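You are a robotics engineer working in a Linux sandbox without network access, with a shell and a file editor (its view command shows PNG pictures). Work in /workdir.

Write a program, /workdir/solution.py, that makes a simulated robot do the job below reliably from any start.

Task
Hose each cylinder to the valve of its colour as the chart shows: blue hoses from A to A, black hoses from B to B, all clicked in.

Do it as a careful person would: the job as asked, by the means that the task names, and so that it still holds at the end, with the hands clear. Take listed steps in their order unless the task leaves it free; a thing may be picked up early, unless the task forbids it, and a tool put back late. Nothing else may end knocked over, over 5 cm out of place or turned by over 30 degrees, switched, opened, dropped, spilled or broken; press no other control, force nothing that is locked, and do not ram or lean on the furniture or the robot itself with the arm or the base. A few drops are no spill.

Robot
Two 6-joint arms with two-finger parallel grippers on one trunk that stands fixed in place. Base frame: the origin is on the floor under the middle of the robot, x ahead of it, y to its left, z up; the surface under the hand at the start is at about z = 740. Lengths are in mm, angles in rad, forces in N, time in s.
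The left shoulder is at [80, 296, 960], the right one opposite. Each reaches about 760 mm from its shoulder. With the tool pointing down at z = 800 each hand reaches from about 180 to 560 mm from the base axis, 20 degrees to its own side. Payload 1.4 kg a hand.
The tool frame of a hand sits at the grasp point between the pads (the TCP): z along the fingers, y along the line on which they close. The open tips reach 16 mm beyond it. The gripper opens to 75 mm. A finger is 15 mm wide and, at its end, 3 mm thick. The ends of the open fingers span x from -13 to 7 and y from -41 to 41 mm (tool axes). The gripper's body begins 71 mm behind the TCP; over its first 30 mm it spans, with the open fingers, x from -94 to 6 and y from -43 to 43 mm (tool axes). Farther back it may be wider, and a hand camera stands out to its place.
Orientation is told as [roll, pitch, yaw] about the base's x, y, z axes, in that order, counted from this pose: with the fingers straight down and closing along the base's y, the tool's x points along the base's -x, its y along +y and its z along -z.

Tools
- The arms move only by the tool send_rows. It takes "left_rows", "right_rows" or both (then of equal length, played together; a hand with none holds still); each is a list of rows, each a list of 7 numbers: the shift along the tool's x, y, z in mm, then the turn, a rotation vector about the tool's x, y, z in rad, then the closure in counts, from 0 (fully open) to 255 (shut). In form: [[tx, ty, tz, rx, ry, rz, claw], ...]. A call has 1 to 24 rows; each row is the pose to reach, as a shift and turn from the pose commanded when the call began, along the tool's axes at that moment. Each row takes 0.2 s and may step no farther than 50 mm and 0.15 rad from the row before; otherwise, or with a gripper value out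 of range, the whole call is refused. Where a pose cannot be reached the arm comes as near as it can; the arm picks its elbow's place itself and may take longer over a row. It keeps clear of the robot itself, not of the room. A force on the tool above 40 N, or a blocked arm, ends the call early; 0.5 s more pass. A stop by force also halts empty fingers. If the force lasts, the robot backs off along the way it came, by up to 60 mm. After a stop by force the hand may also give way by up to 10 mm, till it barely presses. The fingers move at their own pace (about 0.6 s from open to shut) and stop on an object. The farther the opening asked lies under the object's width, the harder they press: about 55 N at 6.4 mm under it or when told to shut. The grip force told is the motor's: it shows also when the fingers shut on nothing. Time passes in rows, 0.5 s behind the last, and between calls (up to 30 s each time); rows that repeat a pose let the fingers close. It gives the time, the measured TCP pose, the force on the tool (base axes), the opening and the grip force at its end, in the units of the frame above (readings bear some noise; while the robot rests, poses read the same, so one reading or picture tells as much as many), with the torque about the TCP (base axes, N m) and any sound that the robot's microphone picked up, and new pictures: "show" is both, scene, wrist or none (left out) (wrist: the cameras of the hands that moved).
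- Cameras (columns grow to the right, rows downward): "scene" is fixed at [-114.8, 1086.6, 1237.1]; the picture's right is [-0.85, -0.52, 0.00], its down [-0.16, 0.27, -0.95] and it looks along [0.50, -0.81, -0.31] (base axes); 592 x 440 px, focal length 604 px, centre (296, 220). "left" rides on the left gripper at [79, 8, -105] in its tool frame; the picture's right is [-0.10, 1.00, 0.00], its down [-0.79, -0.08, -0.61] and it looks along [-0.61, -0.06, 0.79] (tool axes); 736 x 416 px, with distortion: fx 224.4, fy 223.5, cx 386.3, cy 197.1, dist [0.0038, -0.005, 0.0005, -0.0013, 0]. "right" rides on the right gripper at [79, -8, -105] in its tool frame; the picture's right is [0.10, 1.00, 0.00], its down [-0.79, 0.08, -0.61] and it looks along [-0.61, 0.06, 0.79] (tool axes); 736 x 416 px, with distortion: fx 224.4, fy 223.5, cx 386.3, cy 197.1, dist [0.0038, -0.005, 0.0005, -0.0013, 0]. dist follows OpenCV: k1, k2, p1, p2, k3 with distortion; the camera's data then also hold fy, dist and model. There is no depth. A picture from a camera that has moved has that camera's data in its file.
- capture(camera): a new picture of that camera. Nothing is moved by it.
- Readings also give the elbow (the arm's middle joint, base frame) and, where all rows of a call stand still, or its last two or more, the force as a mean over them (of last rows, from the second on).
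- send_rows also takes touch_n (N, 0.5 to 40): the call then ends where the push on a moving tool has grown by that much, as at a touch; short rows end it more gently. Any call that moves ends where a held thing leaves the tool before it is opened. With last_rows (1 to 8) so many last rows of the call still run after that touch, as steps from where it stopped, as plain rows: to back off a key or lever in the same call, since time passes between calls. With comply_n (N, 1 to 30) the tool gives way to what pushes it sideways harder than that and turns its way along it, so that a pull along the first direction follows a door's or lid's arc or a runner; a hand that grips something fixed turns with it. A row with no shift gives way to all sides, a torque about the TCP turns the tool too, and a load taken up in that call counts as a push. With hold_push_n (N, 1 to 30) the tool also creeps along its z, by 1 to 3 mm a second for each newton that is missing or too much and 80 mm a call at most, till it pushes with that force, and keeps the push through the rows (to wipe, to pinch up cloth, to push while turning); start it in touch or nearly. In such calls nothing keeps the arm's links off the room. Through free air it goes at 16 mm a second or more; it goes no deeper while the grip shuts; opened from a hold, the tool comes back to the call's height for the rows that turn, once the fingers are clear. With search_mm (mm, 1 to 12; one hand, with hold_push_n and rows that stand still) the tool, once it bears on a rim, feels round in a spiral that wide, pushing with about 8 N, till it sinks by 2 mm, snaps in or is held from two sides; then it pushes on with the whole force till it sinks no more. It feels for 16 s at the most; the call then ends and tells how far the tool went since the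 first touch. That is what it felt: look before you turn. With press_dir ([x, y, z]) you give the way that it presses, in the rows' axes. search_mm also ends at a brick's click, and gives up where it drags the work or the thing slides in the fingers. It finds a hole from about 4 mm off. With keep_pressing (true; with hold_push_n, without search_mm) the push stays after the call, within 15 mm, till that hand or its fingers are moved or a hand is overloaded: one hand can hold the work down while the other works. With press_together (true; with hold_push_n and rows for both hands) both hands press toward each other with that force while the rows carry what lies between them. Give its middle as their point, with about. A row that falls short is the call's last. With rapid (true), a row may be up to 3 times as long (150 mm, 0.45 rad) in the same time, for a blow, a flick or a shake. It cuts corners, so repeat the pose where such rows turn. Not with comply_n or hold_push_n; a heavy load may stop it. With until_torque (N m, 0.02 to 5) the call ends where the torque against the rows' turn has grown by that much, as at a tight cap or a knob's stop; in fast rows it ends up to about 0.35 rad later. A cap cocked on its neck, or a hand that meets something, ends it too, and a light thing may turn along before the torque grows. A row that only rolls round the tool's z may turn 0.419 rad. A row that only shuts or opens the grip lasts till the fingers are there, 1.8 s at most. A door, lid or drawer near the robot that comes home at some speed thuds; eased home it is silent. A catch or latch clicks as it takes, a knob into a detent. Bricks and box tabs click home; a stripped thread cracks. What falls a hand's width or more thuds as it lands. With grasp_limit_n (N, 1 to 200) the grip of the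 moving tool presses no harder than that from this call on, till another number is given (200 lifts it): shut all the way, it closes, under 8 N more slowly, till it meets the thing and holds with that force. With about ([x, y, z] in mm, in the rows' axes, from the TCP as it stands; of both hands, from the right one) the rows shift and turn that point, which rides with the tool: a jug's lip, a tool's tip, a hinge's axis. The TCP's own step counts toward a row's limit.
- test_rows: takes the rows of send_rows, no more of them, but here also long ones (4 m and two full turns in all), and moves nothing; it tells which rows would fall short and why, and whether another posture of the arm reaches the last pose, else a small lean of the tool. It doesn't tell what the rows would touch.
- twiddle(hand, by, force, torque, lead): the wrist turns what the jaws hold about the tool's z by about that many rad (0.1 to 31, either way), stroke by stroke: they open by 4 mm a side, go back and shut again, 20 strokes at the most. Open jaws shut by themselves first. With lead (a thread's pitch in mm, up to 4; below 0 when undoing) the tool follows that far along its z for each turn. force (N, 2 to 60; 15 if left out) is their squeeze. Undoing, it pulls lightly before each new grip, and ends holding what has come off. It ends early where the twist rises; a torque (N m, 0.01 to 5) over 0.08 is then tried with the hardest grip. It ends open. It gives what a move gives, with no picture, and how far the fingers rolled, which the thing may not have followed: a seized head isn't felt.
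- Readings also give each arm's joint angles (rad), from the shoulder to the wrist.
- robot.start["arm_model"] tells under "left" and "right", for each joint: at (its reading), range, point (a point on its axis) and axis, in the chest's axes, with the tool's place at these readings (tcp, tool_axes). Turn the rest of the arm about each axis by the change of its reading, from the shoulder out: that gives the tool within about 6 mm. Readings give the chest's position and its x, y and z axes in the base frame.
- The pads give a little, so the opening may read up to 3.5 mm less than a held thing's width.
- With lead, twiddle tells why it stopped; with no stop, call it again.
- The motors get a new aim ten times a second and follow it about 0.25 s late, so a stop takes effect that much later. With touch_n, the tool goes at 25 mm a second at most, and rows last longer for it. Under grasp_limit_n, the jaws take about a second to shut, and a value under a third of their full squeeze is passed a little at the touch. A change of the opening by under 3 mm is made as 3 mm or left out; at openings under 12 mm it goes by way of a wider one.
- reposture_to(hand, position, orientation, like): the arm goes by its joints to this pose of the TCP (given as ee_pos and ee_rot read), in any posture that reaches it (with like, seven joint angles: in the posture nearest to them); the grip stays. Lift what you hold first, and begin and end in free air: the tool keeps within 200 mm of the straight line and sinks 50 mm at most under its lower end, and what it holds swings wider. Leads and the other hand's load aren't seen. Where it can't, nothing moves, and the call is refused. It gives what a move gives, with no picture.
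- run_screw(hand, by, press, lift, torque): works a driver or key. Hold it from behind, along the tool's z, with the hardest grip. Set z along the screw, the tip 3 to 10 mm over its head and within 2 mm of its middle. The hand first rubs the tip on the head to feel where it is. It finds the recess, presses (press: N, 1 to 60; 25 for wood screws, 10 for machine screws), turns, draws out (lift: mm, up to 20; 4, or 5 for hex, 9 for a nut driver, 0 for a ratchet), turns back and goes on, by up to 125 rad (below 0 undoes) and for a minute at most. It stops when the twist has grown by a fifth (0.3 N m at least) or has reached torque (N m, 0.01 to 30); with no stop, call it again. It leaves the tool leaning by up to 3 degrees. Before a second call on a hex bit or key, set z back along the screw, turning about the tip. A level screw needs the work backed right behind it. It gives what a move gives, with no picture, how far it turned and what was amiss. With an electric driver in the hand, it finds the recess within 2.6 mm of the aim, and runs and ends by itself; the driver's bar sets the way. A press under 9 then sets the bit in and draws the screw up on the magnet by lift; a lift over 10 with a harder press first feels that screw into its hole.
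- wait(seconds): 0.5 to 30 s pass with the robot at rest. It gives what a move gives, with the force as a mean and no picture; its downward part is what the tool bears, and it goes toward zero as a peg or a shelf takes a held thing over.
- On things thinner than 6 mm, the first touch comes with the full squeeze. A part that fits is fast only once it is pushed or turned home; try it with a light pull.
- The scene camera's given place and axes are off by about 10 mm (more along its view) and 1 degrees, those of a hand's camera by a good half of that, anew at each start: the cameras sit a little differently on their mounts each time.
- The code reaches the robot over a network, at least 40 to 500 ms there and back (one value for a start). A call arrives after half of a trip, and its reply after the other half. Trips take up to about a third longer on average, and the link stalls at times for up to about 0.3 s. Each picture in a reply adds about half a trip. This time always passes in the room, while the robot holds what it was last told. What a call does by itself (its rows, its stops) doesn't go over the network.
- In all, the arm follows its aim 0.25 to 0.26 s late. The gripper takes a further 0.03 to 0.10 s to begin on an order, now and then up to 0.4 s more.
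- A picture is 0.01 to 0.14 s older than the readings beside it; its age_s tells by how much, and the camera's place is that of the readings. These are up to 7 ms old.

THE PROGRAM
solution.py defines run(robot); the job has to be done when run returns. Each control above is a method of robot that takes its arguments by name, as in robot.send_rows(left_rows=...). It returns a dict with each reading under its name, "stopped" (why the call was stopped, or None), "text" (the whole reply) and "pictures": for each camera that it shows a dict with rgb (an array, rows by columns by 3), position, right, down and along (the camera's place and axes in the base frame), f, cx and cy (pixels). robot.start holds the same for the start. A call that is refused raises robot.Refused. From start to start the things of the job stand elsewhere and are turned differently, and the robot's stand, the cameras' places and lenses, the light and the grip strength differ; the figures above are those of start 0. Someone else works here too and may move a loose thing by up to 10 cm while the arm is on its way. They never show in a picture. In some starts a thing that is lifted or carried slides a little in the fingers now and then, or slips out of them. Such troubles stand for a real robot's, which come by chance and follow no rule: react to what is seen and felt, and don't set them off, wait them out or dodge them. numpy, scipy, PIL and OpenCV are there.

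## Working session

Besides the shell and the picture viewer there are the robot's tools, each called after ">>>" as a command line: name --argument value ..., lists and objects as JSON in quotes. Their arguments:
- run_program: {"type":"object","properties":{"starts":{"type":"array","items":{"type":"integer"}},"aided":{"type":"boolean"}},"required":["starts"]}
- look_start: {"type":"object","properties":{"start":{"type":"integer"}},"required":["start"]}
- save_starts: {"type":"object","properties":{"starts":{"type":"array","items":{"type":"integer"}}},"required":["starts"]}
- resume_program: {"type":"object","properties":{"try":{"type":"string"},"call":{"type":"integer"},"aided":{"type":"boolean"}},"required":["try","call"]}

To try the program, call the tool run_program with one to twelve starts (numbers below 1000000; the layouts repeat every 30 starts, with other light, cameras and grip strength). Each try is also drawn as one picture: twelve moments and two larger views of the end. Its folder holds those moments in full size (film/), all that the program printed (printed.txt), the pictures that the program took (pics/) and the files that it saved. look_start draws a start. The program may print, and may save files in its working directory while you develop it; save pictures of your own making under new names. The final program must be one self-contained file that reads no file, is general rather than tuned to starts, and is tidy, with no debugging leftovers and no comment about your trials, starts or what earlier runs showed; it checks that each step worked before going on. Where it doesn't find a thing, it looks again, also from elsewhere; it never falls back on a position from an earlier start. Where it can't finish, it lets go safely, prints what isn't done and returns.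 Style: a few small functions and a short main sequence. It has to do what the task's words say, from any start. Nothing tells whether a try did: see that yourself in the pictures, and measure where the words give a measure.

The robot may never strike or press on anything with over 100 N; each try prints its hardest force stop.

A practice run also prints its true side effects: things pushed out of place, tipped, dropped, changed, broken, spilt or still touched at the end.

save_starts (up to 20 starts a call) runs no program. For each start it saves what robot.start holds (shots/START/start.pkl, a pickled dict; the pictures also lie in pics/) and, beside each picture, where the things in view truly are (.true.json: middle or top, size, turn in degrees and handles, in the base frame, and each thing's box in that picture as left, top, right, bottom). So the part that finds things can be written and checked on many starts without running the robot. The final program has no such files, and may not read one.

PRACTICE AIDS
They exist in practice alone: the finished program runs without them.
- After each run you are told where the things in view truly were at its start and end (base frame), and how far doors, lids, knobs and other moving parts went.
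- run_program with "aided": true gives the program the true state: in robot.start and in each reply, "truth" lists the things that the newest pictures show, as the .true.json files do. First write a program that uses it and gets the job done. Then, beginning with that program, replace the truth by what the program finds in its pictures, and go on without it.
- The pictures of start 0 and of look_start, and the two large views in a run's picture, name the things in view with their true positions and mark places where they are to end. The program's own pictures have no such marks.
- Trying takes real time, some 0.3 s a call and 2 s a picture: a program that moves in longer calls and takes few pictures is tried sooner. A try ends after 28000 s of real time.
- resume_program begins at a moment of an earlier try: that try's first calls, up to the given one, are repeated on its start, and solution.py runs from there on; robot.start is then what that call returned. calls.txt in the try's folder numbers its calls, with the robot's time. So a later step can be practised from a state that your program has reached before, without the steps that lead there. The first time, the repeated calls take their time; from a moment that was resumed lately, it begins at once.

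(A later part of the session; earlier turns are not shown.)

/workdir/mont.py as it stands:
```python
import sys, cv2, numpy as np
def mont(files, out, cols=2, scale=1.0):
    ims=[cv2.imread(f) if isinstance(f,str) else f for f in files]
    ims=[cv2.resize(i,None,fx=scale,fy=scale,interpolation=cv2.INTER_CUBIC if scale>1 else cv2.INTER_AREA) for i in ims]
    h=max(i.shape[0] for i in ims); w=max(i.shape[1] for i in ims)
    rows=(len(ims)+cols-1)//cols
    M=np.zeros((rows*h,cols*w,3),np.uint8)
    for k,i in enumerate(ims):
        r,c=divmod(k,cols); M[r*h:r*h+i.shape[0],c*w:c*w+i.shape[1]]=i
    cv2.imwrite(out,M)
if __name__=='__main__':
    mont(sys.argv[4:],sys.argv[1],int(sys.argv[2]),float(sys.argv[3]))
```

```bash
cd /workdir/dev; cat d_plate.py e_plugs.py
```

```text
# ---------------------------------------------------------------- the plate and the calibration

# Ports in the plate's frame (x away from the robot, y to its left, z = 0 on the white tops):
# for each of three rows valve A, valve B, cylinder A, cylinder B.
PORTS = np.array([[x, y, 0.0] for x in (-56, 0, 56) for y in (119, 67, -21, -116)])
PORT_IS_A = np.arange(12) % 2 == 0
PATCHES = np.array([[[x, y, 0.0] for x in (-56, 0, 56)] for y in (93, -68)])  # colours of the valves, of the cylinders
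TABLE_Z, PORT_HEIGHT = 740.0, 38.0


def plane(half, step):
    g = np.arange(-int(half / step), int(half / step) + 1) * step
    return np.stack([*np.meshgrid(g, g, indexing="ij"), np.zeros((len(g), len(g)))], -1)


def ring_response(red, step):
    """Correlation of a top view with a port's ring on its white ground."""
    r = norm(plane(11.5, step))
    mask = (r <= 11.5).astype(np.float32)
    ring = np.clip((r - 8.5) / max(step, 1.0) + 0.5, 0, 1)
    ring = (ring - ring[r <= 11.5].mean()) * mask

    def smear(image, kernel):
        return cv2.filter2D(image, -1, kernel.astype(np.float32), borderType=cv2.BORDER_REPLICATE)
    spread = smear(red * red, mask) - smear(red, mask) ** 2 / mask.sum()
    return smear(red, ring / np.linalg.norm(ring)) / np.sqrt(np.maximum(spread, 0) + 144 * mask.sum())


def spot_ports(view):
    """Pairs ports with rings of the picture, knowing only that the plate lies crosswise on the table."""
    grid = plane(330, 1.0) + [450, 30, TABLE_Z + PORT_HEIGHT]
    top = view.sample(grid)
    score = ring_response(top[..., 0], 1.0)
    peaks = (score == cv2.dilate(score, np.ones((15, 15)))) & (score > 0.6)
    colour = cv2.blur(top, (11, 11))[peaks]
    found, model = grid[peaks] @ [1, 1j, 0], PORTS @ [1, 1j, 0]
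    unlike = PORT_IS_A[:, None] != (colour[:, 2] > 1.5 * colour[:, 0] + 10)
    pairs = np.argwhere(~unlike)
    best, best_gaps = 0, np.full((12, 1), 99)
    for a, i in pairs:
        for b, j in pairs[pairs[:, 0] > a]:
            k = (found[j] - found[i]) / (model[b] - model[a])
            if 0.8 < abs(k) < 1.25 and abs(np.angle(k)) < 0.7:
                gaps = abs((found[i] + k * (model - model[a]))[:, None] - found) + 99 * unlike
                votes = np.maximum(0, 1 - (gaps.min(1) / 10) ** 2).sum()
                if votes > best:
                    best, best_gaps = votes, gaps
    ports = np.flatnonzero(best_gaps.min(1) < 10)
    return ports, view.project(grid[peaks][best_gaps.argmin(1)[ports]]) if len(ports) else None


def trace_ports(view, T, reach=4.0, step=0.4, half_hidden=None):
    """Exact pixels of the free ports, sought near where a camera at T (plate frame) would see them."""
    patch, k = plane(11.5 + reach, step), int(reach / step)
    ports, pixels = [], []
    for i, port in enumerate(PORTS):
        px = view.project(patch + port, T)
        if unit(T[:3, 3] - port)[2] < 0.2 or not view.inside(px).all():
            continue
        red = sample(view.rgb[..., 0], px)
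        white, n = np.percentile(red, 75), len(patch) // 2
        s = ring_response(np.clip(red, 0.45 * white, white), step)[n - k:n + k + 1, n - k:n + k + 1]
        a, b = np.unravel_index(s.argmax(), s.shape)
        if s[a, b] > (0.5 if i == half_hidden else 0.8) and 0 < min(a, b) and max(a, b) < 2 * k:
            off = [peak_offset(*s[a - 1:a + 2, b]) + a - k, peak_offset(*s[a, b - 1:b + 2]) + b - k, 0]
            ports.append(i)
            pixels.append(view.project(port + step * np.array(off), T))
    return np.array(ports, int), np.array(pixels).reshape(-1, 2)


def peak_offset(a, b, c):
    return (c - a) / (2 * (2 * b - a - c) + 1e-9)


def camera_from_ports(view, T, ports, pixels, mm=20.0, rad=0.1):
    """The camera's pose (plate frame) that fits the pixels, within about mm and rad of T."""
    def residual(x):
        return np.r_[(view.project(PORTS[ports], T @ twist(x)) - pixels).ravel() / 0.12, x[:3] / mm, x[3:] / rad]
    return T @ twist(fit(residual, np.zeros(6)))


def arch(hose):
    """Points of a hose that joins two ports, in the plate's frame."""
    a, b = PORTS[list(hose)]
    t = np.linspace(0, np.pi, 40)[:, None]
    return (a + b) / 2 + np.cos(t) * (a - b) / 2 + (205 - 0.4 * norm(a - b)) * np.sin(t).clip(0) ** 0.7 * UP


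class Plate:
    def __init__(self, arms):
        self.arms, self.sightings, self.colours, self.hoses = arms, [], [], []
        self.place = np.array([450.0, 30.0, TABLE_Z + PORT_HEIGHT, 0.0])

    @property
    def T(self):
        return shift(self.place[:3]) @ turn(2, self.place[3])

    @property
    def solid(self):
        """Boxes round the table, the blocks on the plate and the chart behind it."""
        return self.place[:3] + np.array([[[-230, -900, -99], [900, 900, -PORT_HEIGHT]], [[-76, -150, -40], [76, 185, 0]],
                                          [[168, -218, -40], [400, 218, 60]], [[205, -218, 60], [400, 218, 260]]])

    @property
    def boxes(self):
        """The same, and boxes round the hoses that are plugged in."""
        arches = [apply(self.T, arch(hose)) for hose in self.hoses]
        return np.array([*self.solid, *([points.min(0) - 12, points.max(0) + 12] for points in arches)])

    def sight(self, arm, view):
        """Finds the plate in a picture; keeps the camera's pose for the calibration, and the blocks' colours."""
        T = inv(self.T) @ view.T
        known = sum(s[0] is arm for s in self.sightings) > 2
        ports, pixels = trace_ports(view, T, 9.0, 0.6) if known else spot_ports(view)
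        for _ in range(3):
            if len(ports) < (5 if known else 7) or len(set(ports // 4)) < (2 if known else 3):
                return False
            T = camera_from_ports(view, T, ports, pixels, 200, 0.5)
            ports, pixels = trace_ports(view, T)
        self.sightings.append((arm, arm.q, T))
        rgb = sample(blur(view.rgb, 1.0), view.project(PATCHES, T)) + 5
        self.colours.append(np.where(in_the_open(apply(inv(T), PATCHES))[..., None], unit(rgb), np.nan))
        self.calibrate()
        return True

    def wanted(self):
        """The hoses of the chart, each as its port on a valve and its port on the cylinder of the same colour."""
        valves, cylinders = np.nanmedian(self.colours, 0)
        dbg('colours', valves.round(2).tolist(), cylinders.round(2).tolist())
        rows = min(permutations(range(3)), key=lambda rows: norm(valves - cylinders[list(rows)]).sum())
        if not norm(valves - cylinders[list(rows)]).max() < 0.25:
            raise Mishap("the colours of the valves and the cylinders could not be matched")
        return [(4 * valve + b, 4 * cylinder + 2 + b) for valve, cylinder in enumerate(rows) for b in (0, 1)]

    def calibrate(self):
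        """Fits the plate's place, the joints' offsets and the cameras' mounts to all sightings."""
        spread = np.r_[0.02, 0.015, 0.02, 0.04, 0.03, 0.05, 6, 6, 6, 0.01, 0.01, 0.01]

        def residual(x):
            out = [[(x[2] - TABLE_Z - PORT_HEIGHT) / 0.5]]
            for arm, error in zip(self.arms, x[4:].reshape(2, 12)):
                out.append(error / spread)
                mine = [s for s in self.sightings if s[0] is arm]
                if mine:
                    seen = shift(x[:3]) @ turn(2, x[3]) @ np.array([s[2] for s in mine])
                    D = inv(seen) @ arm.tool_at(np.array([s[1] for s in mine]), error) @ arm.eye(error)
                    out += [D[:, :3, 3].ravel() / 0.8, D[:, [2, 0, 1], [1, 2, 0]].ravel() / 0.0035]
            return np.concatenate(out)
        x = fit(residual, np.r_[self.place, self.arms[0].error, self.arms[1].error])
        self.place, self.arms[0].error, self.arms[1].error = x[:4], x[4:16], x[16:]
        self.rms=np.sqrt(np.mean(residual(x)**2)) #dbg


def park(arm, plate):
    goal = aim([250, arm.sign * 440, 960], arm.sign * 0.4)
    if norm(arm.tool[:3, 3] - goal[:3, 3]) > 40:
        arm.travel(goal, plate.boxes)


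def learn_plate(arms):
    """Each hand looks at the plate from many sides: that places the plate and calibrates the arm."""
    plate = Plate(arms)
    for arm in arms:
        park(arm, plate)
    for arm in arms:
        s, views = arm.sign, []
        for p, yaw, lean in (([370, s * 100, 960], 0, 0), ([400, s * 150, 950], -s * 0.5, 0.1), ([350, s * 40, 940], 0, 0.2),
                             ([300, s * 100, 990], 0, 0), ([450, s * 100, 990], 0, 0.1)):
            arm.travel(aim(p, yaw, lean), plate.boxes)
            views.append(arm.view())
            if plate.sight(arm, views[-1]):
                break
        else:
            raise Mishap("the " + arm.side + " hand did not see the plate")
        for yaw, lean in ((-1.5, 0.3), (-0.6, 0.45), (0.2, 0.3), (1.0, -0.5), (1.5, -0.6), (-0.9, -0.3), (-1.6, 0.8),
                          (-1.0, 0.9), (-0.5, 0.9), (0, 0.9), (-0.7, 1.1)):
            T = over_plate(arm, plate, s * yaw, lean)
            if T is not None:
                arm.travel(T, plate.boxes)
                views.append(arm.view())
                plate.sight(arm, views[-1])
        arm.find_middle(views)
        park(arm, plate)
    return plate


def over_plate(arm, plate, yaw, lean):
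    """A reachable pose of this yaw and lean whose camera has the ports in the open part of its picture."""
    spots = np.stack(np.meshgrid(np.arange(-220, 80, 20), np.arange(-260, 261, 20), [100, 130, 160, 200]), -1)
    T = aim(apply(plate.T, spots.reshape(-1, 3)), yaw, lean)
    eye = inv(plate.T) @ T @ arm.eye()
    c = apply(inv(eye), PORTS)
    seen = (in_the_open(c) & (eye[:, 2:3, 3] > 0.35 * norm(c))).sum(1)
    score = np.where(arm.room(T, plate.boxes) > 30, seen - norm(c).mean(1) / 50, -99)
    return T[score.argmax()] if score.max() > 2 else None


def in_the_open(c):
    """Whether points (camera axes) show in the part of a hand's picture that the gripper leaves free."""
    x, y = c[..., 0] / np.maximum(c[..., 2], 1), c[..., 1] / np.maximum(c[..., 2], 1)
    return (c[..., 2] > 40) & (abs(x) < 1.35) & (y > -0.75) & (y < np.maximum(-0.2, (abs(x) - 0.65) * 0.9))


# ---------------------------------------------------------------- seeing plugs

# A plug is a frame at the tip of its nipple whose x points out of the plug; its parts end at these x.
SHOULDER, HEXAGON, COLLAR = -10.0, -30.0, -38.0
TUBE, METAL, MAT = range(3)


def ramp(x, low, high):
    return np.clip((x - low) / (high - low), 0, 1).astype(np.float32)


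def materials(view, colour):
    """Per pixel, how much it looks like hose of this colour, like metal and like the green mat."""
    log = np.log(blur(view.rgb, 0.6) + 4)
    tint = log - log[..., 1:2]
    green = (tint[..., 0] < -0.12) & (tint[..., 0] > -0.7) & (tint[..., 2] < -0.02) & (log[..., 1] > 3.4)
    if green.sum() < 2000:
        return np.zeros_like(log)
    usual = np.median(tint[green], 0)
    tint, bright = tint - usual, log[..., 1] - np.percentile(log[..., 1][green], 60)
    mat = 1 - ramp(norm(tint), 0.2 * norm(usual), 0.75 * norm(usual))
    blue, light = ramp(tint[..., 2] - tint[..., 0], 0.3, 0.9), ramp(bright + tint[..., 0], -0.25, 0.15)
    black = (1 - mat) * (1 - blue) * (1 - light)
    return np.dstack([blue if colour == "blue" else black, (1 - mat) * (1 - blue) * light, mat])


def plug_at(x, y, heading, tilt):
    """Plug(s) that touch the table, with the tip at x, y, pointing toward heading and tilted from upright."""
    z = TABLE_Z + np.maximum(2.4 * np.sin(tilt), 6.8 * np.sin(tilt) - 10 * np.cos(tilt))
    return shift(np.stack(np.broadcast_arrays(x, y, z), -1)) @ turn(2, heading) @ turn(1, np.pi / 2 - np.asarray(tilt))


def beside(view, maps, plugs, along, across):
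    """The materials seen so far along the plugs and so far across them."""
    tip, axis = plugs[..., None, :3, 3], plugs[..., None, :3, 0]
    side = unit(np.cross(axis, tip - view.T[:3, 3]))
    return sample(maps, view.project(tip + np.reshape(along, (-1, 1)) * axis + np.reshape(across, (-1, 1)) * side))


def likeness(view, maps, plugs, standing):
    """From 0 to 1: metal on the hexagon, hose behind it and the bare mat beside them; standing metal mirrors the mat."""
    def mean(along, across):
        return beside(view, maps, plugs, *np.meshgrid(along, across)).mean(-2).T
    hexagon, collar = mean([-13, -20, -27], [-4, 0, 4]), mean([-34], [-3, 0, 3])
    hose, by_hose = mean([-42, -49, -56], [0]), mean([-44, -54], [-8, 8])
    by_hexagon, ahead = mean([-15, -25], [-11, 11]), mean([-3], [-7, 7])
    tube = (collar[TUBE] + hose[TUBE]) / 2 - 0.8 * by_hose[TUBE]
    metal = (hexagon[METAL] + 1 - hexagon[MAT]) / 2 - 0.5 * (by_hexagon[METAL] + collar[METAL] + hexagon[TUBE])
    if standing:
        metal = 1 - 0.6 * hexagon[TUBE] - 0.5 * (by_hexagon[METAL] + collar[METAL])
    bare = (by_hose[MAT] + by_hexagon[MAT] + ahead[MAT]) / 3
    return np.cbrt(np.maximum(tube, 0) * np.maximum(metal, 0) * bare)


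def outline(eye, rays, plug, shape=np.zeros(5)):
    """For each ray: whether it meets the plug, whether that is on the metal, and how far along and across it passes.

    The shape holds the hose's bend, and by how much hose, hexagon and the metal's rear end seem to be wider."""
    axis, back = plug[:3, 0], eye - plug[:3, 3]
    side, cos = unit(np.cross(axis, rays)), rays @ axis
    u = (back @ axis - cos * (rays @ back)) / (1 - cos ** 2)
    v = side @ back - side @ plug[:3, 1:3] @ shape[:2] * (np.minimum(u - COLLAR, 0) / 40) ** 2
    soft = 3.2 * norm(back) / 224

    def slant(radius):
        return np.sqrt(np.maximum(radius ** 2 - v ** 2, 0)) * cos / np.sqrt(1 - cos ** 2)

    def cover(radius, rear, front, grow):
        h = abs(slant(radius))
        return np.prod(np.clip((np.array([radius - abs(v), u - rear + h, front + h - u]) + grow) / soft + 0.5, 0, 1), 0)
    parts = [cover(3, -999, SHOULDER, shape[2]), cover(5.5, COLLAR, SHOULDER, shape[2]),
             cover(7, HEXAGON, SHOULDER, shape[3]), cover(2.5, HEXAGON, -1.5, shape[3])]
    return np.max(parts, 0), np.clip((u - slant(6) - HEXAGON + shape[4]) / soft + 0.5, 0, 1), u, v


def refine_plug(views, maps, plug, prior, hose=30):
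    """Fits a plug to its pictures; prior(plug) adds what else is known of it, in standard deviations."""
    pixels = []
    for view, image in zip(views, maps):
        ends = view.project(apply(plug, [[5, 0, 0], [COLLAR - hose, 0, 0]]))
        low, high = np.clip([ends.min(0) - 25, ends.max(0) + 25], 0, view.size - 1).astype(int)
        px = np.mgrid[low[0]:high[0] + 1, low[1]:high[1] + 1].reshape(2, -1).T
        rays, seen = view.rays(px), image[px[:, 1], px[:, 0]]
        u, v = outline(view.T[:3, 3], rays, plug)[2:]
        wide = np.where(u > COLLAR - 3, 11, 7.5)
        clear = np.minimum(*(beside(view, image, plug, u, s * wide)[:, MAT] for s in (-1, 1))) > 0.7
        near = (u < 4) & (u > COLLAR - hose) & (abs(v) < wide)
        edge, joint = near & clear & ((u < HEXAGON - 4) | (plug[2, 0] > -0.5)), (abs(u - HEXAGON) < 6) & (abs(v) < 4)
        pixels.append((view.T[:3, 3], rays[near], seen[near], edge[near], joint[near]))

    def moved(x):
        return plug @ shift(HEXAGON, 0, 0) @ twist([*x[:3], 0, x[3] / 30, x[4] / 30]) @ shift(-HEXAGON, 0, 0)

    def residual(x):
        out = [prior(moved(x)), x / [8, 8, 8, 8, 8, 3, 3, 0.5, 0.5, 0.1]]
        for eye, rays, seen, edge, joint in pixels:
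            whole, metal = outline(eye, rays, moved(x), x[5:])[:2]
            weight = norm(eye - plug[:3, 3]) / 224
            out += [(whole - 1 + seen[:, MAT])[edge] * weight, (metal - 1 + seen[:, TUBE])[joint] * weight]
        return np.concatenate(out).astype(float)
    return moved(fit(residual, np.zeros(10), 8, eps=0.1))


def find_plugs(views, maps, centre, half, tilts=(np.pi / 2,), least=0.5):
    """Plugs on the table within half of centre, lying or at one of the tilts; the likeliest first, with scores."""
    soft = [blur(image, 0.8) for image in maps]
    spots, found = plane(half, 2.0).reshape(-1, 3) + [*centre[:2], 0], []
    for tilt in tilts:
        out, _, height = apply(plug_at(0, 0, 0, tilt), [-34, 0, 0])
        at = spots + height * UP
        at = at[sample(soft[0], views[0].project(at))[:, TUBE] > 0.5]
        for heading in np.arange(0, 6.28, 0.2 / np.sin(tilt)) if len(at) else ():
            plugs = plug_at(at[:, 0] - out * np.cos(heading), at[:, 1] - out * np.sin(heading), heading, tilt)
            scores = np.mean([likeness(view, image, plugs, tilt < 1) for view, image in zip(views, soft)], 0)
            found += zip(scores[scores > least].tolist(), plugs[scores > least])
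    kept = []
    for score, plug in sorted(found, key=lambda f: -f[0]):
        if all(norm((apply(inv(other) @ plug, [-30, 0, 0]) + [30, 0, 0]) / [26, 11, 11]) > 1 for _, other in kept):
            kept.append((score, plug))
    return kept


def flat_on_table(plug):
    return [(plug[2, 3] - TABLE_Z - 6.8) / 0.1, plug[2, 0] / 0.005]
```

```bash
cd /workdir/dev; cat f_fetch.py g_take.py
```

```text
# ---------------------------------------------------------------- fetching a hose from the table

SLANT = np.radians(53)


class Grip:
    """A plug between the fingers: its pose in the tool frame, and the side to which its hose bends."""

    def __init__(self, arm, plug, bend):
        self.plug, self.bend = plug, bend
        self.plug[1, 3] = arm.middle

    @property
    def slant(self):
        """The angle between the plug and the fingers."""
        return np.arctan2(self.plug[0, 0], self.plug[2, 0])


def grasp(plug, slant, depth, along=-24.0, roll=0.0):
    """Tool pose(s) with the camera on the nipple's side and the plug's axis so deep past the TCP."""
    return plug @ turn(0, roll) @ shift(along, 0, 0) @ aim([0, 0, 0], np.pi, slant - np.pi / 2) @ shift(0, 0, -depth)


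def heading_of(plug):
    return np.arctan2(plug[1, 0], plug[0, 0])


def trace_hose(view, maps, plug, steps=32):
    """Follows a lying hose from its plug round the bend: points 7 mm apart, and its heading at each."""
    turns, tube = np.arange(-4, 5) * 0.09, blur(maps[..., TUBE], 1.0)
    points, headings = apply(plug, [[[COLLAR, 0, -3.5]]]), np.full((1, 1), heading_of(plug) + np.pi)
    scores = np.zeros(1)
    for _ in range(steps):
        ahead = headings[:, -1:] + turns
        spots = points[:, -1:] + 7 * np.stack([np.cos(ahead), np.sin(ahead), 0 * ahead], -1)
        gain = scores[:, None] + view.sample(spots, tube) - 2 * turns ** 2
        old, new = np.unravel_index(np.argsort(-gain, None)[:400], gain.shape)
        points, headings = np.c_["1", points[old], spots[old, new, None]], np.c_[headings[old], ahead[old, new]]
        scores = gain[old, new]
    return points[0], headings[0], view.sample(points[0], tube)


def plan_pick(arm, plate, plug):
    """Poses to look at a lying plug closely, to hover over it and to grip it; None where it is out of reach."""
    down = grasp(plug, SLANT, 16 + (12 * np.cos(SLANT) - 6.8) / np.sin(SLANT), -19)
    poses = np.array([shift(22 * UP - 55 * plug[:3, 0]) @ down, shift(22 * UP) @ down, down])
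    return poses if arm.room(poses, plate.boxes[1:]).min() > 6 else None


def pick(arm, plate, colour, plug, bend):
    """Takes a lying plug after a close look at it."""
    look = plan_pick(arm, plate, plug)[0]
    arm.open(23)
    arm.travel(arm.near(shift(50 * UP) @ look, plate.boxes, 5), plate.boxes)
    arm.move(look)
    view = arm.view()
    maps = materials(view, colour)
    found = [p for _, p in find_plugs([view], [maps], apply(plug, [-34, 0, 0]), 20, least=0.6) if p[:3, 0] @ plug[:3, 0] > 0.8]
    if found:
        plug = refine_plug([view], [maps], found[0], flat_on_table)
    poses = plan_pick(arm, plate, plug) if found else None
    if poses is not None:
        arm.move(poses[1])
        arm.settle(poses[1], 1.0)
        arm.move(shift(-5 * UP) @ poses[2], step=8)
        arm.open(0)
        dbg('pick', arm.side, plug[:3, 3].round(), 'miss', (arm.tool - poses[2])[:3, 3].round(1), arm.width, arm.force)
        if 12.5 < arm.width < 15.5:
            arm.grip = Grip(arm, inv(poses[2]) @ plug, bend)
        else:
            arm.open(23)
    arm.move(arm.near(shift(60 * UP) @ arm.tool, plate.boxes, 5), step=20)
    if not arm.grip:
        raise Mishap("the plug was not where it had been seen")


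def plan_drag(arm, plate, points, headings, seen):
    """Poses to pinch a lying hose and to put it down where its plugs are easy to reach."""
    k, flip, lean, final = choices(np.arange(2, len(points), 2), (0, np.pi), np.arange(-2, 6) * 0.15, (1.35, 0.9, 1.8))
    low = np.c_[points[k, :2], TABLE_Z + 16 * np.cos(lean) + 3 * abs(np.sin(lean))]
    pinch = aim(low, headings[k] + flip, lean)
    spot = [380, plate.place[1] * 0.6 + arm.sign * 390, 0]
    down = shift(spot) @ turn(2, arm.sign * final - headings[0]) @ shift(-points.mean(0) * [1, 1, 0]) @ pinch
    poses = np.stack([shift(z * UP) @ T for T in (pinch, down) for z in (12, 40)], 1)
    cost = 2 * abs(k - 24) + 20 * abs(lean) + 30 * abs(final - 1.35) + 200 * (seen[k] < 0.4)
    best = arm.best_of(poses, cost, plate.boxes, 4)
    return None if best is None or cost[best] > 200 else (pinch[best], down[best])


def drag(arm, plate, pinch, down):
    """Lays a hose anew."""
    arm.open(30)
    arm.travel(shift(40 * UP) @ pinch, plate.boxes)
    arm.move(shift(15 * UP) @ pinch)
    arm.settle(shift(15 * UP) @ pinch, 1.0)
    arm.move(shift(-1.5 * UP) @ pinch, step=6)
    arm.open(0)
    dbg('pinch', arm.side, pinch[:3, 3].round(), (arm.tool - pinch)[:3, 3].round(1), arm.width, arm.force)
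    if arm.width > 2.5:
        arm.move(shift(30 * UP) @ pinch, step=15)
        arm.travel(shift(0, -arm.sign * 70, 30) @ down, plate.boxes, 25)
        arm.move(shift(8 * UP) @ down, step=20)
    arm.open(30)
    arm.move(shift(45 * UP) @ arm.tool)


def survey(arm, plate, colour, spot):
    """Looks at the table from over a spot: the lying plugs, each with the trace of its hose."""
    arm.travel(arm.near(aim([spot[0], spot[1], 950], arm.heading(spot) / 2, spot[2]), plate.boxes), plate.boxes)
    view = arm.view()
    maps, found = materials(view, colour), []
    for score, plug in find_plugs([view], [maps], view.T[:3, 3] + [130, 0, 0], 260, least=0.66):
        plug = refine_plug([view], [maps], plug, flat_on_table)
        points, headings, seen = trace_hose(view, maps, plug)
        free = beside(view, maps, plug, *choices((-18, -30, -42, -54), (-18, -15, -12, 12, 15, 18)))[:, MAT].reshape(6, 4).mean(1).min()
        dbg('  plug', plug[:3, 3].round(), round(np.degrees(heading_of(plug))), 'score', score, 'free %.2f seen %.2f turn %.0f' % (free, seen.mean(), np.degrees(headings[-1] - headings[0])))
        if seen[:10].mean() > 0.5:
            found.append((plug, free, points, headings, seen))
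    return sorted(found, key=lambda f: f[0][0, 3] - 300 * f[1])


def fetch(plate, colour):
    """Ends with a hose of this colour hanging from one hand by a plug, or laid anew."""
    own = plate.arms[colour != "blue"]
    for arm in (own, own.other):
        y, drags = plate.place[1] * 0.6 + arm.sign * 320, []
        park(arm.other, plate)
        arm.open(75)
        for spot in ((270, y, 0), (380, y, 0), (470, y, 0.25), (270, arm.sign * 80, 0), (330, y + arm.sign * 170, 0.1)):
            for plug, free, points, headings, seen in survey(arm, plate, colour, spot):
                turned = headings[-1] - headings[0]
                if abs(turned) > 1 and free > 0.7 and plan_pick(arm, plate, plug) is not None:
                    return pick(arm, plate, colour, plug, np.sign(turned))
                if abs(turned) > 1.5:
                    drags.append(plan_drag(arm, plate, points, headings, seen))
            if spot[0] > 400 and any(drags):
                break
        if any(drags):
            return drag(arm, plate, *next(d for d in drags[::-1] if d))
    raise Mishap("no " + colour + " hose was found within reach")


# ---------------------------------------------------------------- getting both ends into the hands

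STANDING_TILT = np.radians(11)  # of the free plug, whose top the hose draws toward the holding hand


def stand(arm, plate):
    """Stands the free plug of the held hose on its nipple in front of the plate; tells about where it is."""
    s, side = arm.sign, -arm.sign * arm.grip.bend
    spot = np.array([plate.place[0] - 150 - 30 * side, 0, TABLE_Z])

    def holding(y, z):
        return aim(spot + [62 * side, s * y, z], -s * np.pi / 2, arm.grip.slant)
    if s * arm.tool[1, 3] > 150:
        arm.travel(arm.near(holding(300 + max(0, s * plate.place[1]), 200), plate.boxes), plate.boxes, 25)
    arm.travel(arm.near(holding(30, 165), plate.boxes, 0), plate.boxes, 15)
    arm.robot.wait(seconds=1.5)
    arm.move(holding(30, 90), holding(50, 60), step=8)
    return spot


def find_standing(arm, plate, colour, spot):
    """Measures the plug that stands near a spot from three sides."""
    arm.open(75)
    views = []
    for yaw in (-0.55, 0.55, 0):
        T = shift(spot) @ turn(2, yaw - arm.sign * np.pi / 2) @ aim([-75, 0, 125], 0, 0.3)
        arm.travel(arm.near(T, plate.boxes, 8), plate.boxes)
        keep('look',st=state(plate),side=arm.side,what='stand',spot=spot) #dbg
        views.append(arm.view())
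    maps = [materials(view, colour) for view in views]
    found = find_plugs(views, maps, spot, 45, np.radians([5, 15, 25, 35]), 0.55)
    dbg('  standing', [(round(f[0], 2), f[1][:3, 3].round().tolist()) for f in found[:3]]); tell(arm.robot, colour)
    if not found:
        raise Mishap("the free plug was not seen")

    def prior(plug):
        lifted = plug[2, 3] - plug_at(0, 0, 0, np.arccos(-plug[2, 0]))[2, 3]
        return [lifted / 0.6, (arm.sign * plug[1, 0] - STANDING_TILT) / 0.01]
    return refine_plug(views, maps, refine_plug(views, maps, found[0][1], prior, 40), prior, 40)


def take(arm, plate, colour, spot):
    """Grips the standing plug from the side."""
    plug = find_standing(arm, plate, colour, spot)
    at = grasp(plug, SLANT - 0.05, 12, roll=np.arange(0, 6.28, 0.1))
    poses = np.stack([at @ shift(15, 0, -35), at], 1)
    best = arm.best_of(poses, 100 * norm(at[:, :2, 1] - [arm.sign, 0]), plate.solid, 0)
    if best is None:
        raise Mishap("the free plug is out of reach")
    before, at = poses[best]
    arm.open(32)
    arm.travel(before, plate.solid, 25)
    arm.settle(before, 1.5)
    arm.move(at, step=8)
    arm.settle(at, 1.5, 2)
    plug = inv(arm.tool) @ plug
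    arm.open(0)
    dbg('take', arm.side, (arm.tool @ plug)[:3, 3].round(1), 'axis', (arm.tool @ plug)[:3, 0], 'miss', untwist(inv(at) @ arm.tool).round(2), arm.width)
    if not 11.3 < arm.width < 16.5:
        let_go(arm)
        raise Mishap("the fingers missed the free plug")
    arm.grip = Grip(arm, plug, -arm.other.grip.bend)


def let_go(arm):
    arm.grip = None
    arm.open(28)
    arm.move(arm.tool @ shift(0, 0, -25), shift(60 * UP) @ arm.tool @ shift(0, 0, -25), step=15)


def put_down(arm, plate):
    """Lays the held hose on the table beside the plate."""
    heading = -arm.sign * np.pi / 2
    down = grasp(plug_at(300, plate.place[1] * 0.6 + arm.sign * 290, heading, np.pi / 2), arm.grip.slant, 11, -19)
    arm.travel(arm.near(shift(200 * UP) @ down, plate.boxes, 5), plate.boxes, 20)
    arm.move(shift(0, arm.sign * 50, 50) @ down, shift(4 * UP) @ down, step=15)
    let_go(arm)
```

```bash
cd /workdir/dev; cat h_insert.py i_main.py x_help.py x_lim.py z_dev.py restore.py build.sh; cut -c1-300 model.py
```

```text
# ---------------------------------------------------------------- plugging in

STIFFNESS = np.array([80, 80, 80, 10, 10, 10]) * 1000.0  # of the joints, N mm per rad


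def slid(view, plug):
    """How far a held plug is out along its axis, told by the step from bright metal to the dark collar."""
    along, across = choices(np.arange(-12, 12.1, 0.25), (-2, -1, 0, 1, 2))
    side = unit(np.cross(plug[:3, 0], plug[:3, 3] - view.T[:3, 3]))
    points = apply(plug, np.outer(along + HEXAGON, [1, 0, 0])) + np.outer(across, side) + 6 * np.cross(plug[:3, 0], side)
    red = np.log(view.sample(points)[:, 0].reshape(5, -1).mean(0) + 20)
    return np.convolve(red, [1] * 8 + [0] + [-1] * 8, "valid").argmax() * 0.25 - 10


def at_port(port, yaw):
    return shift(PORTS[port]) @ turn(2, yaw)


def holding_at(grip, tilt, offset):
    """The tool's pose (port frame) that has the plug's tip at an offset, the plug tilted with its top forward."""
    T = aim([0, 0, 0], 0, grip.slant - tilt)
    return shift(offset - (T @ grip.plug)[..., :3, 3]) @ T


class Plugging:
    """An arm that brings its plug to a port; offsets count from the port, with x pointing away from the hand."""

    def __init__(self, arm, plate, port, yaw, tilt):
        self.arm, self.port, self.on_plate, self.tilt = arm, port, at_port(port, yaw), tilt
        self.frame, self.clicked = plate.T @ self.on_plate, False

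    @property
    def tip(self):
        return (inv(self.frame) @ self.arm.tool @ self.arm.grip.plug)[:3, 3]

    def pose(self, tilt, offset):
        return self.frame @ holding_at(self.arm.grip, tilt, offset)

    def aims(self, tilt, offset, force=(0, 0, 0)):
        """What the soft joints have to be told so that they hold this pose while the tip exerts this force."""
        q = self.arm.joints_for(self.pose(tilt, offset))
        work = (self.arm.tool_at(q + 1e-4 * np.eye(7, 6)) @ self.arm.grip.plug)[:, :3, 3] @ self.frame[:3, :3] @ force
        return q + (work[:6] - work[6]) / 1e-4 / STIFFNESS

    def play(self, aims):
        drive({self.arm: list(frames(self.arm.base, np.array(aims))[-1])})
        self.clicked |= "snap" in self.arm.reply["text"]

    def ease(self, goal, rows=3, shake=0):
        """Goes to these aims, then shakes the friction out of the joints."""
        start = joints(self.arm.base, self.arm.command)
        rows = max(rows, int(norm(goal - start) / 0.08) + 1)
        dither = np.linspace(0.010, 0.003, shake) * (-1) ** np.arange(shake)
        self.play([*np.linspace(start, goal, rows + 1)[1:], *(goal + dither[:, None]), goal])

    def look(self):
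        """Corrects where the port is taken to be, and the plug in the fingers; tells whether the port was seen."""
        view, grip = self.arm.view(), self.arm.grip
        grip.plug = grip.plug @ shift(slid(view, self.arm.tool @ grip.plug), 0, 0)
        T = self.on_plate @ inv(self.frame) @ view.T
        for reach in (8.0, 3.0):
            ports, pixels = trace_ports(view, T, reach, half_hidden=self.port)
            if len(ports):
                T = camera_from_ports(view, T, ports, pixels, 2, 0.015)
        self.frame = view.T @ inv(T) @ self.on_plate
        self.ports=ports; keep('hover', side=self.arm.side, frame=self.frame, T=view.T, plug=self.arm.tool @ grip.plug) #dbg
        return self.port in ports

    def seat(self, aside):
        """Sets the tilted nipple down beyond the hole and draws it back till it drops in; tells whether it did."""
        self.ease(self.aims(self.tilt, [12, aside, 2]))
        self.ease(self.aims(self.tilt, [12, aside, 0], -4 * UP))
        self.look()
        top, pull, stalls = self.tip[2], 3.0, 0
        log = [str(self.tip.round(1))] #dbg
        for _ in range(12):
            last = self.tip
            way = unit([-max(last[0], 3), 1.5 * (aside - last[1]), 0])
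            self.ease(self.aims(self.tilt, last + 1.5 * way, pull * way - 4 * UP), 1)
            self.look()
            moved = norm((self.tip - last)[:2])
            log.append('%.1f:%s%s' % (pull, self.tip.round(1), '' if self.port in self.ports else '?')) #dbg
            stalls = stalls + 1 if moved < 0.5 and self.tip[0] < 5 else 0
            pull += 0.5 * (moved < 1.5)
            if stalls and self.tip[2] < top - 0.8 or stalls > 1 and pull > 4.2 or pull > 6 or self.tip[0] < -6:
                break
        self.ease(self.aims(0.03, self.tip - 2 * UP, -8 * UP), 5, 4)
        dbg('drag', self.arm.side, self.ports, *log, 'upright %.1f' % (top - self.tip[2]))
        return self.tip[2] < top - 2.7

    def snap(self):
        """Pushes the seated plug home; it latches only when it is quite upright, so the tilt is varied."""
        for tilt in np.radians([1.7, 5.5, -2, 9, -5.5]):
            if tilt != np.radians(1.7):
                self.ease(self.aims(tilt, self.tip - UP, -8 * UP), 2, 2)
            tip = self.tip
            self.play([self.aims(tilt, tip - 2 * UP, -push * UP) for push in (12, 16, 19, 22, 24, 26, 21, 15, 8)])
            dbg('pulse', self.arm.side, round(np.degrees(tilt), 1), tip.round(1), self.tip.round(1), self.arm.force, self.clicked)
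            if self.clicked:
                break
        return self.clicked

    def unload(self):
        self.ease(self.aims(self.arm.grip.slant - np.arccos(-self.arm.tool[2, 2]), self.tip + 3 * UP))

    def lift(self):
        self.unload()
        self.ease(self.aims(0.1, self.tip * [1, 1, 0] + 16 * UP), 3, 2)

    def find_hole(self):
        for aside in (0, 0, 1.2, -1.2):
            if self.seat(aside):
                return
            self.lift()
        raise Mishap("the " + self.arm.side + " plug did not find its hole")


def stances(arm, plate, port, hoses):
    """Yaws and tilts for a hand at a port, and what speaks against each: alone, and with each of the hoses in place."""
    swerve, tilt = choices(np.radians(np.arange(-50, 51, 5)), np.radians([17, 12, 8]))
    yaw, grip = swerve - arm.sign * np.pi / 2, Grip(arm, inv(grasp(np.eye(4), SLANT - 0.05, 12)), 0)
    ways = [holding_at(grip, 0 * tilt - 0.1, [0, 0, -10])]
    ways += [holding_at(grip, tilt * (1 - z / 155), [x, 0, z]) for x in (12, -20) for z in (0, 35, 70, 105, 155)]
    poses = at_port(port, yaw)[:, None] @ np.stack(ways, 1)
    balls = apply(poses, TOOL_BALLS[:, :3])

    def overlap(balls, radii, points, margin):
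        """The deepest overlap, squared; high points of a hose give way easily and count less."""
        gaps = norm(balls[..., None, :] - points) - np.reshape(radii, (-1, 1))
        return (np.maximum(margin - gaps, 0) ** 2 * (50 / np.maximum(points[:, 2], 50)) ** 1.5).reshape(len(yaw), -1).max(1)
    blocks = np.array([[x, y, -17.0 - 8 * (y < -145)] for x in (-56, 0, 56) for y in range(-185, 180, 10)])
    room = arm.room(plate.T @ poses[:, :6], plate.solid[2:], shift(0, -arm.sign * 2000, 0))
    alone = (overlap(balls[:, 0, -1:], 18, blocks, 20) + np.maximum(40 - room[:, :2].min(1), 0) ** 2
             + 2 * np.maximum(5 - room.min(1), 0) + 30 * swerve ** 2 + 1000 * (tilt.max() - tilt))
    return np.c_[yaw, tilt], alone, {hose: overlap(balls, TOOL_BALLS[:, 3], arch(hose), 18) for hose in hoses}


def plan(plate, hoses):
    """Orders the hoses, each with a stance for both hands, so that the hands keep clear of those plugged before."""
    ends = {port: stances(arm, plate, port, hoses) for hose in hoses for arm, port in zip(plate.arms, hose)}

    def best(port, before):
        stance, alone, with_hose = ends[port]
        cost = alone + sum(with_hose[hose] for hose in before)
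        return cost.min(), *stance[cost.argmin()]

    def steps(order):
        return np.array([[best(port, order[:k]) for port in hose] for k, hose in enumerate(order)])
    order = min(permutations(hoses), key=lambda order: steps(order)[..., 0].sum())
    dbg('plan', *['%s %s' % (h, [[int(c), round(np.degrees(y)), round(np.degrees(t))] for c, y, t in x]) for h, x in zip(order, steps(order))])
    return list(zip(order, steps(order)[..., 1:]))


def plug_in(plate, hose, stances):
    """Brings both held plugs to their ports; none is pushed home before both sit in their holes."""
    ends = [Plugging(arm, plate, port, *stance) for arm, port, stance in zip(plate.arms, hose, stances)]
    height = 155 if plate.hoses else 50

    def raised(arm):
        return shift(0, arm.sign * 15, max(0, plate.place[2] + height + 20 - arm.tool[2, 3])) @ arm.tool
    drive({end.arm: end.arm.line(raised(end.arm), step=25) for end in ends})
    for tilted, z in ((False, height), (True, 12)):
        drive({end.arm: end.arm.line(end.pose(tilted * end.tilt, [12, 0, z]), step=25, angle=0.08) for end in ends})
    keep('over', st=state(plate)) #dbg
    for end in ends:
        if not end.look():
            dbg('PORT NOT SEEN', end.arm.side, end.ports)
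    for end in ends:
        end.find_hole()
    for end in ends:
        for _ in range(3):
            if end.snap():
                break
            end.lift()
            end.find_hole()
        end.unload()
    plate.hoses.append(hose)
    for end in ends:
        let_go(end.arm)
    drive({arm: arm.line(raised(arm)) for arm in plate.arms})
    return all(end.clicked for end in ends)


# ---------------------------------------------------------------- the job

def connect(plate, hose, stances):
    """Fits one hose, going on from whatever the hands hold after a mishap; tells whether it clicked in."""
    colour, misses = "blue" if PORT_IS_A[hose[0]] else "black", 0
    for _ in range(14):
        holders = [arm for arm in plate.arms if arm.grip]
        keep('step', st=state(plate)); dbg('STEP', hose, colour, [a.side for a in holders]) #dbg
        try:
            if len(holders) == 2:
                return plug_in(plate, hose, stances)
            if not holders:
                misses = 0
                fetch(plate, colour)
            elif misses < 3:
                misses += 1
                park(holders[0].other, plate)
                take(holders[0].other, plate, colour, stand(holders[0], plate))
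            else:
                park(holders[0].other, plate)
                put_down(holders[0], plate)
        except Mishap as mishap:
            print("Trying again:", mishap)
            dbg('MISHAP', mishap)
            if len(holders) == 2: raise #dbg
    raise Mishap("a " + colour + " hose could not be fitted")


def run(robot):
    plate = learn_plate(make_arms(robot))
    keep('cal', st=state(plate)); dbg('plate', plate.place, plate.rms, len(plate.sightings), [a.middle for a in plate.arms]) #dbg
    for hose, stances in plan(plate, plate.wanted()):
        ok = connect(plate, hose, stances)
        dbg('DONE', hose, ok)
        if robot.t > TLIMIT: break #dbg
    for arm in plate.arms:
        park(arm, plate)


def state(plate):
    return dict(place=plate.place.copy(),err=[a.error.copy() for a in plate.arms],mount=[a.mount for a in plate.arms],q=[a.q for a in plate.arms],w=[a.width for a in plate.arms],cmd=[a.command for a in plate.arms],
      grip=[a.grip and dict(vars(a.grip)) for a in plate.arms],hoses=list(plate.hoses),middle=[a.middle for a in plate.arms],colours=np.nanmedian(plate.colours,0))
def things(robot,name): return [t for t in robot.truth or [] if t['name']==name]
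def tell(robot,col):
    if robot.truth: dbg('   T',*[(np.array(t['centre'],int).tolist(),t.get('tilt')) for t in robot.truth if t['name']==col+' hose plug' and t['centre'][2]>748])
def look(plate,arm,col,tag=''):
    keep('look',st=state(plate),side=arm.side,what=tag); v=arm.view(); dbg('look',tag,arm.side,arm.tool[:3,3].round(1),arm.width); tell(arm.robot,col); return v
TLIMIT=1e9
TLIMIT=330


import pickle, time, traceback
np.set_printoptions(precision=3, suppress=True, linewidth=220)
LOG=[]; NOTES=[]; REC=[None]
def dbg(*a):
    r=REC[0]
    NOTES.append(('[%d %.0fs] '%(r.n,r.t) if r else '')+' '.join(str(round(x,2)) if isinstance(x,float) else str(x) for x in a))
def keep(tag,**k): LOG.append(dict(tag=tag,n=REC[0].n if REC[0] else 0,**k))
class Rec:
    def __init__(s,robot):
        s.r=robot; s.n=0; s.t=0; s.start=dict(robot.start); s.Refused=robot.Refused; s.truth=s.start.get('truth')
        s.start.setdefault('arm_model',MODEL)
        LOG.append(s.slim(s.start,'start',{}))
    def slim(s,r,name,kw):
        d={k:v for k,v in r.items()}; d['call']=name; d['n']=s.n; d['kw']=kw
        if 'pictures' in d: d['pictures']={c:{**p,'rgb':cv2.imencode('.png',p['rgb'])[1]} for c,p in d['pictures'].items()}
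        return d
    def __getattr__(s,name):
        def f(**kw):
            r=getattr(s.r,name)(**kw); s.n+=1; s.t=r.get('t',s.t)
            if r.get('truth'): s.truth=r['truth']
            LOG.append(s.slim(r,name,kw))
            extra=[l for l in r['text'].split('\n') if not l.startswith(('left_','right_','chest','t:','stops so far','left joints','right joints'))]
            if extra and name!='capture': dbg('  >>',' | '.join(extra)[:300])
            return r
        return f
_run=run
def run(robot):
    REC[0]=Rec(robot); t0=time.process_time()
    try: _run(REC[0])
    except Exception: NOTES.append(traceback.format_exc()); print(traceback.format_exc()[-300:])
    finally:
        NOTES.append('cpu %.0f'%(time.process_time()-t0))
        pickle.dump(LOG,open('log.pkl','wb')); open('notes.txt','w').write('\n'.join(NOTES)+'\n')
# usage: restore.py RUN CALL  -> x_state.py with the last state kept up to that call
from view import *
d,n=sys.argv[1],int(sys.argv[2]); L=load(d)
st=[r for r in L if 'st' in r and r['n']<=n][-1]['st']
def lit(v):
    if isinstance(v,np.ndarray): return 'np.array(%r)'%v.tolist()
    if isinstance(v,(list,tuple)): return '['+','.join(map(lit,v))+']'
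    if isinstance(v,dict): return '{'+','.join('%r:%s'%(k,lit(x)) for k,x in v.items())+'}'
    if isinstance(v,np.generic): return repr(v.item())
    return repr(v)
claw={}
for r in L:
    if r.get('call')=='send_rows' and r['n']<=n:
        for s in('left','right'):
            if s+'_rows' in r['kw']: claw[s]=r['kw'][s+'_rows'][-1][6]
open('x_state.py','w').write('ST=%s\nCLAW=%r\n'%(lit(st),claw)+'''
def restore(robot):
    robot.start=dict(robot.wait(seconds=0.5),arm_model=MODEL); robot.start['pictures']={s:robot.capture(camera=s)['pictures'][s] for s in('left','right')}
    arms=make_arms(robot); plate=Plate(arms); plate.place=ST['place']
    for a,e,m in zip(arms,ST['err'],ST['mount']):
        a.error=e; a.mount=m; a.claw=CLAW[a.side]
    for a,m in zip(arms,ST['middle']): a.middle=m
    plate.colours=[ST['colours']]; plate.rms=0
    for a,c in zip(arms,ST.get('cmd',[])): a.command=c
    for a,g in zip(arms,ST.get('grip',[])): a.grip=g and Grip(a,**g)
    plate.hoses=[tuple(h) for h in ST['hoses']]
    return plate
''')
#!/bin/sh
cd /workdir/dev; cat "$@" model.py z_dev.py > ../solution.py; python3 -m py_compile ../solution.py; date
MODEL={'left': {'at': [-0.68434, 0.07941, 0.0, 1.57272, 1.47568, 1.58458, -0.68138], 'range': [[-2.58309, 3.01942], [-1.53589, 2.05949], [0.0, 0.0], [0.03491, 3.05433], [-1.53589, 1.53589], [0.03491, 3.10669], [-2.05949, 2.05949]], 'point': [[60.0, 300.0, -40.9], [75.5, 312.6, 0.0], [75.5, 312.6, 0.
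```

```bash
cd /workdir; ls runs/041_start32 runs/041_start32/film | head -40; cat dev/view.py dev/t25.py dev/t30.py; grep -v '  plug \|   T \|standing' runs/041_start32/notes.txt | cut -c1-330
```

```text
runs/041_start32:
calls.txt
film
film.png
log.pkl
notes.txt
pics
printed.txt
solution.py

runs/041_start32/film:
00_0s.png
01_24s.png
02_46s.png
03_73s.png
04_91s.png
05_118s.png
06_140s.png
07_176s.png
08_210s.png
09_263s.png
10_310s.png
11_382s.png
import pickle, cv2, numpy as np, sys, glob
sys.path.insert(0,'/workdir')
from mont import mont
np.set_printoptions(precision=3, suppress=True, linewidth=220)
def load(d):
    L=pickle.load(open(f'/workdir/runs/{d}/log.pkl','rb'))
    for r in L:
        for p in r.get('pictures',{}).values():
            if p['rgb'].ndim!=3: p['rgb']=cv2.imdecode(p['rgb'],1)
    return L
def shots(d):
    out=[]
    for r in load(d):
        for c,p in r.get('pictures',{}).items():
            out.append((c,p,r))
    return out
def bgr(p): return np.ascontiguousarray(p['rgb'][:,:,::-1])
def dbg(*a): print(*a)
def keep(*a,**k): pass
class Rb: pass
def offline_arms(G,L,st):
    rb=Rb(); rb.start=dict(L[0]); rb.start['pictures']={s:dict(right=[1,0,0],down=[0,1,0],along=[0,0,1],position=[0,0,0]) for s in('left','right')}
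    arms=[G['Arm'](rb,s) for s in('left','right')]
    for a,e,m,q in zip(arms,st['err'],st['mount'],st['q']): a.error=e; a.mount=m; a.q=q
    arms[0].other,arms[1].other=arms[1],arms[0]
    return arms
def crop(rgb,c,w,h,k=2):
    M=np.array([[k,0,-k*(c[0]-w/2)],[0,k,-k*(c[1]-h/2)]],float)
    return cv2.warpAffine(np.ascontiguousarray(np.uint8(np.clip(rgb,0,255))[...,::-1]),M,(int(w*k),int(h*k)),flags=cv2.INTER_CUBIC)
from view import *
import os
if os.path.exists("/workdir/v/m.png"): os.remove("/workdir/v/m.png")
ims=[]
for a in sys.argv[2:]:
    s,ns=a.split(':')
    S={r['n']:(c,p,r) for c,p,r in shots(sys.argv[1]+'_start'+s)}
    for n in map(int,ns.split(',')):
        c,p,r=S[n]; im=bgr(p); cv2.putText(im,'%s:%d %s'%(s,n,c),(5,15),0,0.5,(0,255,255),1); ims.append(im)
        print(s,n,[(np.array(t['centre'],int).tolist(),t.get('tilt')) for t in r.get('truth',[]) if 'plug' in t['name'] and (abs(t['centre'][1])<150 or t['centre'][2]>750)])
mont(ims,'/workdir/v/m.png',2)
from view import *
import os
if os.path.exists("/workdir/v/m.png"): os.remove("/workdir/v/m.png")
G={'dbg':dbg,'keep':keep}
for f in 'a_geom b_kin c_arm d_plate e_plugs'.split(): exec(open(f+'.py').read(),G)
globals().update(G)
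L=load(sys.argv[1]); S={r['n']:(c,p,r) for c,p,r in shots(sys.argv[1])} if 0 else {r['n']:(c,p) for r in L for c,p in r.get('pictures',{}).items()}
ims=[]; sel=list(map(int,sys.argv[2].split(','))) if len(sys.argv)>2 else None
for r in L:
    if r.get('tag')=='hover' and (sel is None or r['n'] in sel):
        c,p=S[r['n']]; v=View(p,r['T']); k=6; w,h=64,80
        c0=v.project(apply(r['plug'],[-12,0,0])); im=crop(v.rgb,c0,w,h,k)
        def dot(P,col):
            for q in v.project(P).reshape(-1,2): cv2.circle(im,tuple(np.int32(np.round((q-c0+[w/2,h/2])*k))),1,col,-1)
        a=np.arange(0,6.28,0.5); ring=np.c_[np.cos(a),np.sin(a),0*a]
        dot(apply(r['frame'],8.5*ring),(0,255,255)); dot(apply(r['frame'],[0,0,0]),(0,255,255))
        dot(apply(r['plug'],[[x,0,0] for x in(0,-10,-30,-38)]),(0,0,255))
        cv2.putText(im,'%d %s'%(r['n'],c),(5,15),0,0.5,(0,255,255),1); ims.append(im)
mont(ims,'/workdir/v/m.png',min(4,len(ims)))
[41 73s] plate [397.431 -19.368 778.011   0.017] 0.77 17 [np.float64(-0.2109375), np.float64(0.359375)]
[41 73s] colours [[0.95, 0.24, 0.18], [0.73, 0.67, 0.15], [0.36, 0.83, 0.42]] [[0.74, 0.66, 0.12], [0.36, 0.84, 0.41], [0.94, 0.27, 0.21]]
[41 73s] plan (5, 3) [[0, -90, 17], [0, 90, 17]] (8, 6) [[0, -90, 17], [102, 115, 17]] (1, 11) [[7, -65, 17], [0, 90, 17]] (0, 10) [[0, -90, 17], [294, 75, 17]] (9, 7) [[316, -55, 17], [10, 65, 17]] (4, 2) [[68, -110, 17], [219, 85, 17]]
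[41 73s] STEP (5, 3) black []
[55 92s] pick right [ 287. -285.  747.] miss [-0.6  0.8 -2.7] 13.6 [-0.1  0.4  1.2]
[56 94s] STEP (5, 3) black ['right']
[76 135s] take left [220.3   0.8 742.4] axis [ 0.141  0.188 -0.972] miss [-1.29  1.05  0.29 -0.   -0.   -0.  ] 11.8
[76 135s] STEP (5, 3) black ['left', 'right']
[101 157s] drag left [ 1  2  5  9 10 11] [11.6 -3.2  0.7] 3.0:[11.4 -3.1  0.7] 3.5:[10.5 -2.8  0.7] 4.0:[ 6.8 -1.5  0.7] 4.0:[ 4.1 -0.8  0.7] 4.0:[ 2.4 -0.3  0.9] 4.0:[-1.6  0.2  0.3] 4.0:[-1.5  0.1  0.6] 4.5:[-1.5  0.1  0.6] upright 3.6
[117 170s] drag right [ 3  6  7 10 11] [10.1  1.8 -0.4] 3.0:[ 9.9  1.7 -0.4] 3.5:[ 8.2  1.1 -0.4] 3.5:[ 6.6  0.7 -0.2] 3.5:[ 1.2  0.8 -0.5] 3.5:[ 1.2  0.3 -0.8] 4.0:[ 1.2  0.7 -0.7] upright 3.1
[118 172s] pulse left 1.7 [ 0.1  1.  -2.8] [ 0.8  0.6 -4.5] [0.5 0.2 8.1] False
[120 176s] pulse left 5.5 [ 1.5  0.1 -4.2] [ 1.8 -0.  -3.8] [0.5 0.2 8.7] False
[122 181s]   >> heard: snap
[122 181s] pulse left -2.0 [ 0.7  0.5 -4.4] [ 0.4  0.3 -8.8] [ 0.4 -1.   5.5] True
[124 184s]   >> heard: snap
[124 184s] pulse right 1.7 [ 2.   1.5 -3.5] [ 2.3  1.9 -8.7] [2.3 0.8 4.1] True
[130 193s] DONE (5, 3) True
[130 193s] STEP (8, 6) blue []
[143 217s] pick left [293. 203. 747.] miss [-0.6 -0.4 -2.8] 13.6 [-0.6  0.3  1.8]
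[144 219s] STEP (8, 6) blue ['left']
[144 219s] TIGHT travel left 1.27 22.82
[150 241s] TIGHT travel right 19.57 23.2
[164 262s] take right [276.3   3.4 743.1] axis [-0.119 -0.191 -0.974] miss [-1.21 -0.95  0.24  0.01  0.    0.  ] 0.0
[166 265s] MISHAP the fingers missed the free plug
[166 265s] STEP (8, 6) blue ['left']
[171 280s] TIGHT travel right 18.85 23.2
[182 297s] take right [269.3   6.5 741.3] axis [-0.185 -0.186 -0.965] miss [-0.35  0.01 -0.52 -0.   -0.   -0.  ] 12.6
[182 297s] STEP (8, 6) blue ['left', 'right']
[205 320s] drag left [0 1 2 4 8] [11.  -6.  -1.5] 3.0:[11.  -5.9 -1.6] 3.5:[ 8.8 -4.1 -1.6] 3.5:[ 6.1 -2.4 -1.5] 3.5:[ 0.4  1.2 -1.6] 3.5:[-0.3  0.2 -1.4] 4.0:[-0.3  0.1 -1.4] 4.5:[-0.3  0.1 -1.3] upright -0.3
[219 334s] drag left [0 1 2 4 8] [ 5.1 -2.4 -1.3] 3.0:[ 3.  -0.  -1.8] 3.0:[ 2.9 -0.1 -2.1] 3.5:[ 2.8 -0.1 -2. ] 4.0:[ 2.7 -0.1 -1.9] upright 3.6
[237 349s] drag right [ 2  6  9 10] [10.6 -2.8  1.8] 3.0:[10.9 -2.9  1.7] 3.5:[ 7.9 -2.   1.5] 3.5:[ 6.5 -1.6  1.5] 4.0:[ 3.5 -0.7  1.3] 4.0:[-1.   0.3  1.3] 4.0:[-4.7 -0.6  1.6] 4.0:[-7.7  0.2  1.4] upright 4.9
[238 351s]   >> heard: snap
[238 351s] pulse left 1.7 [ 4.2 -0.7 -4.8] [  4.4  -1.3 -10.6] [-1.4  0.3  4.9] True
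[240 355s] pulse right 1.7 [-4.7 -0.7 -3.2] [-4.8 -0.8 -6. ] [-2.3  0.3  7.4] False
[242 359s] pulse right 5.5 [-2.7  0.1 -5.8] [-2.6 -0.5 -5.3] [ 1.5 -1.9  8.7] False
[244 364s]   >> heard: snap
[244 364s] pulse right -2.0 [-4.  -0.6 -6.1] [ -5.5  -0.3 -10.2] [-1.2  1.7  4.1] True
[250 373s] DONE (8, 6) True
cpu 20
```

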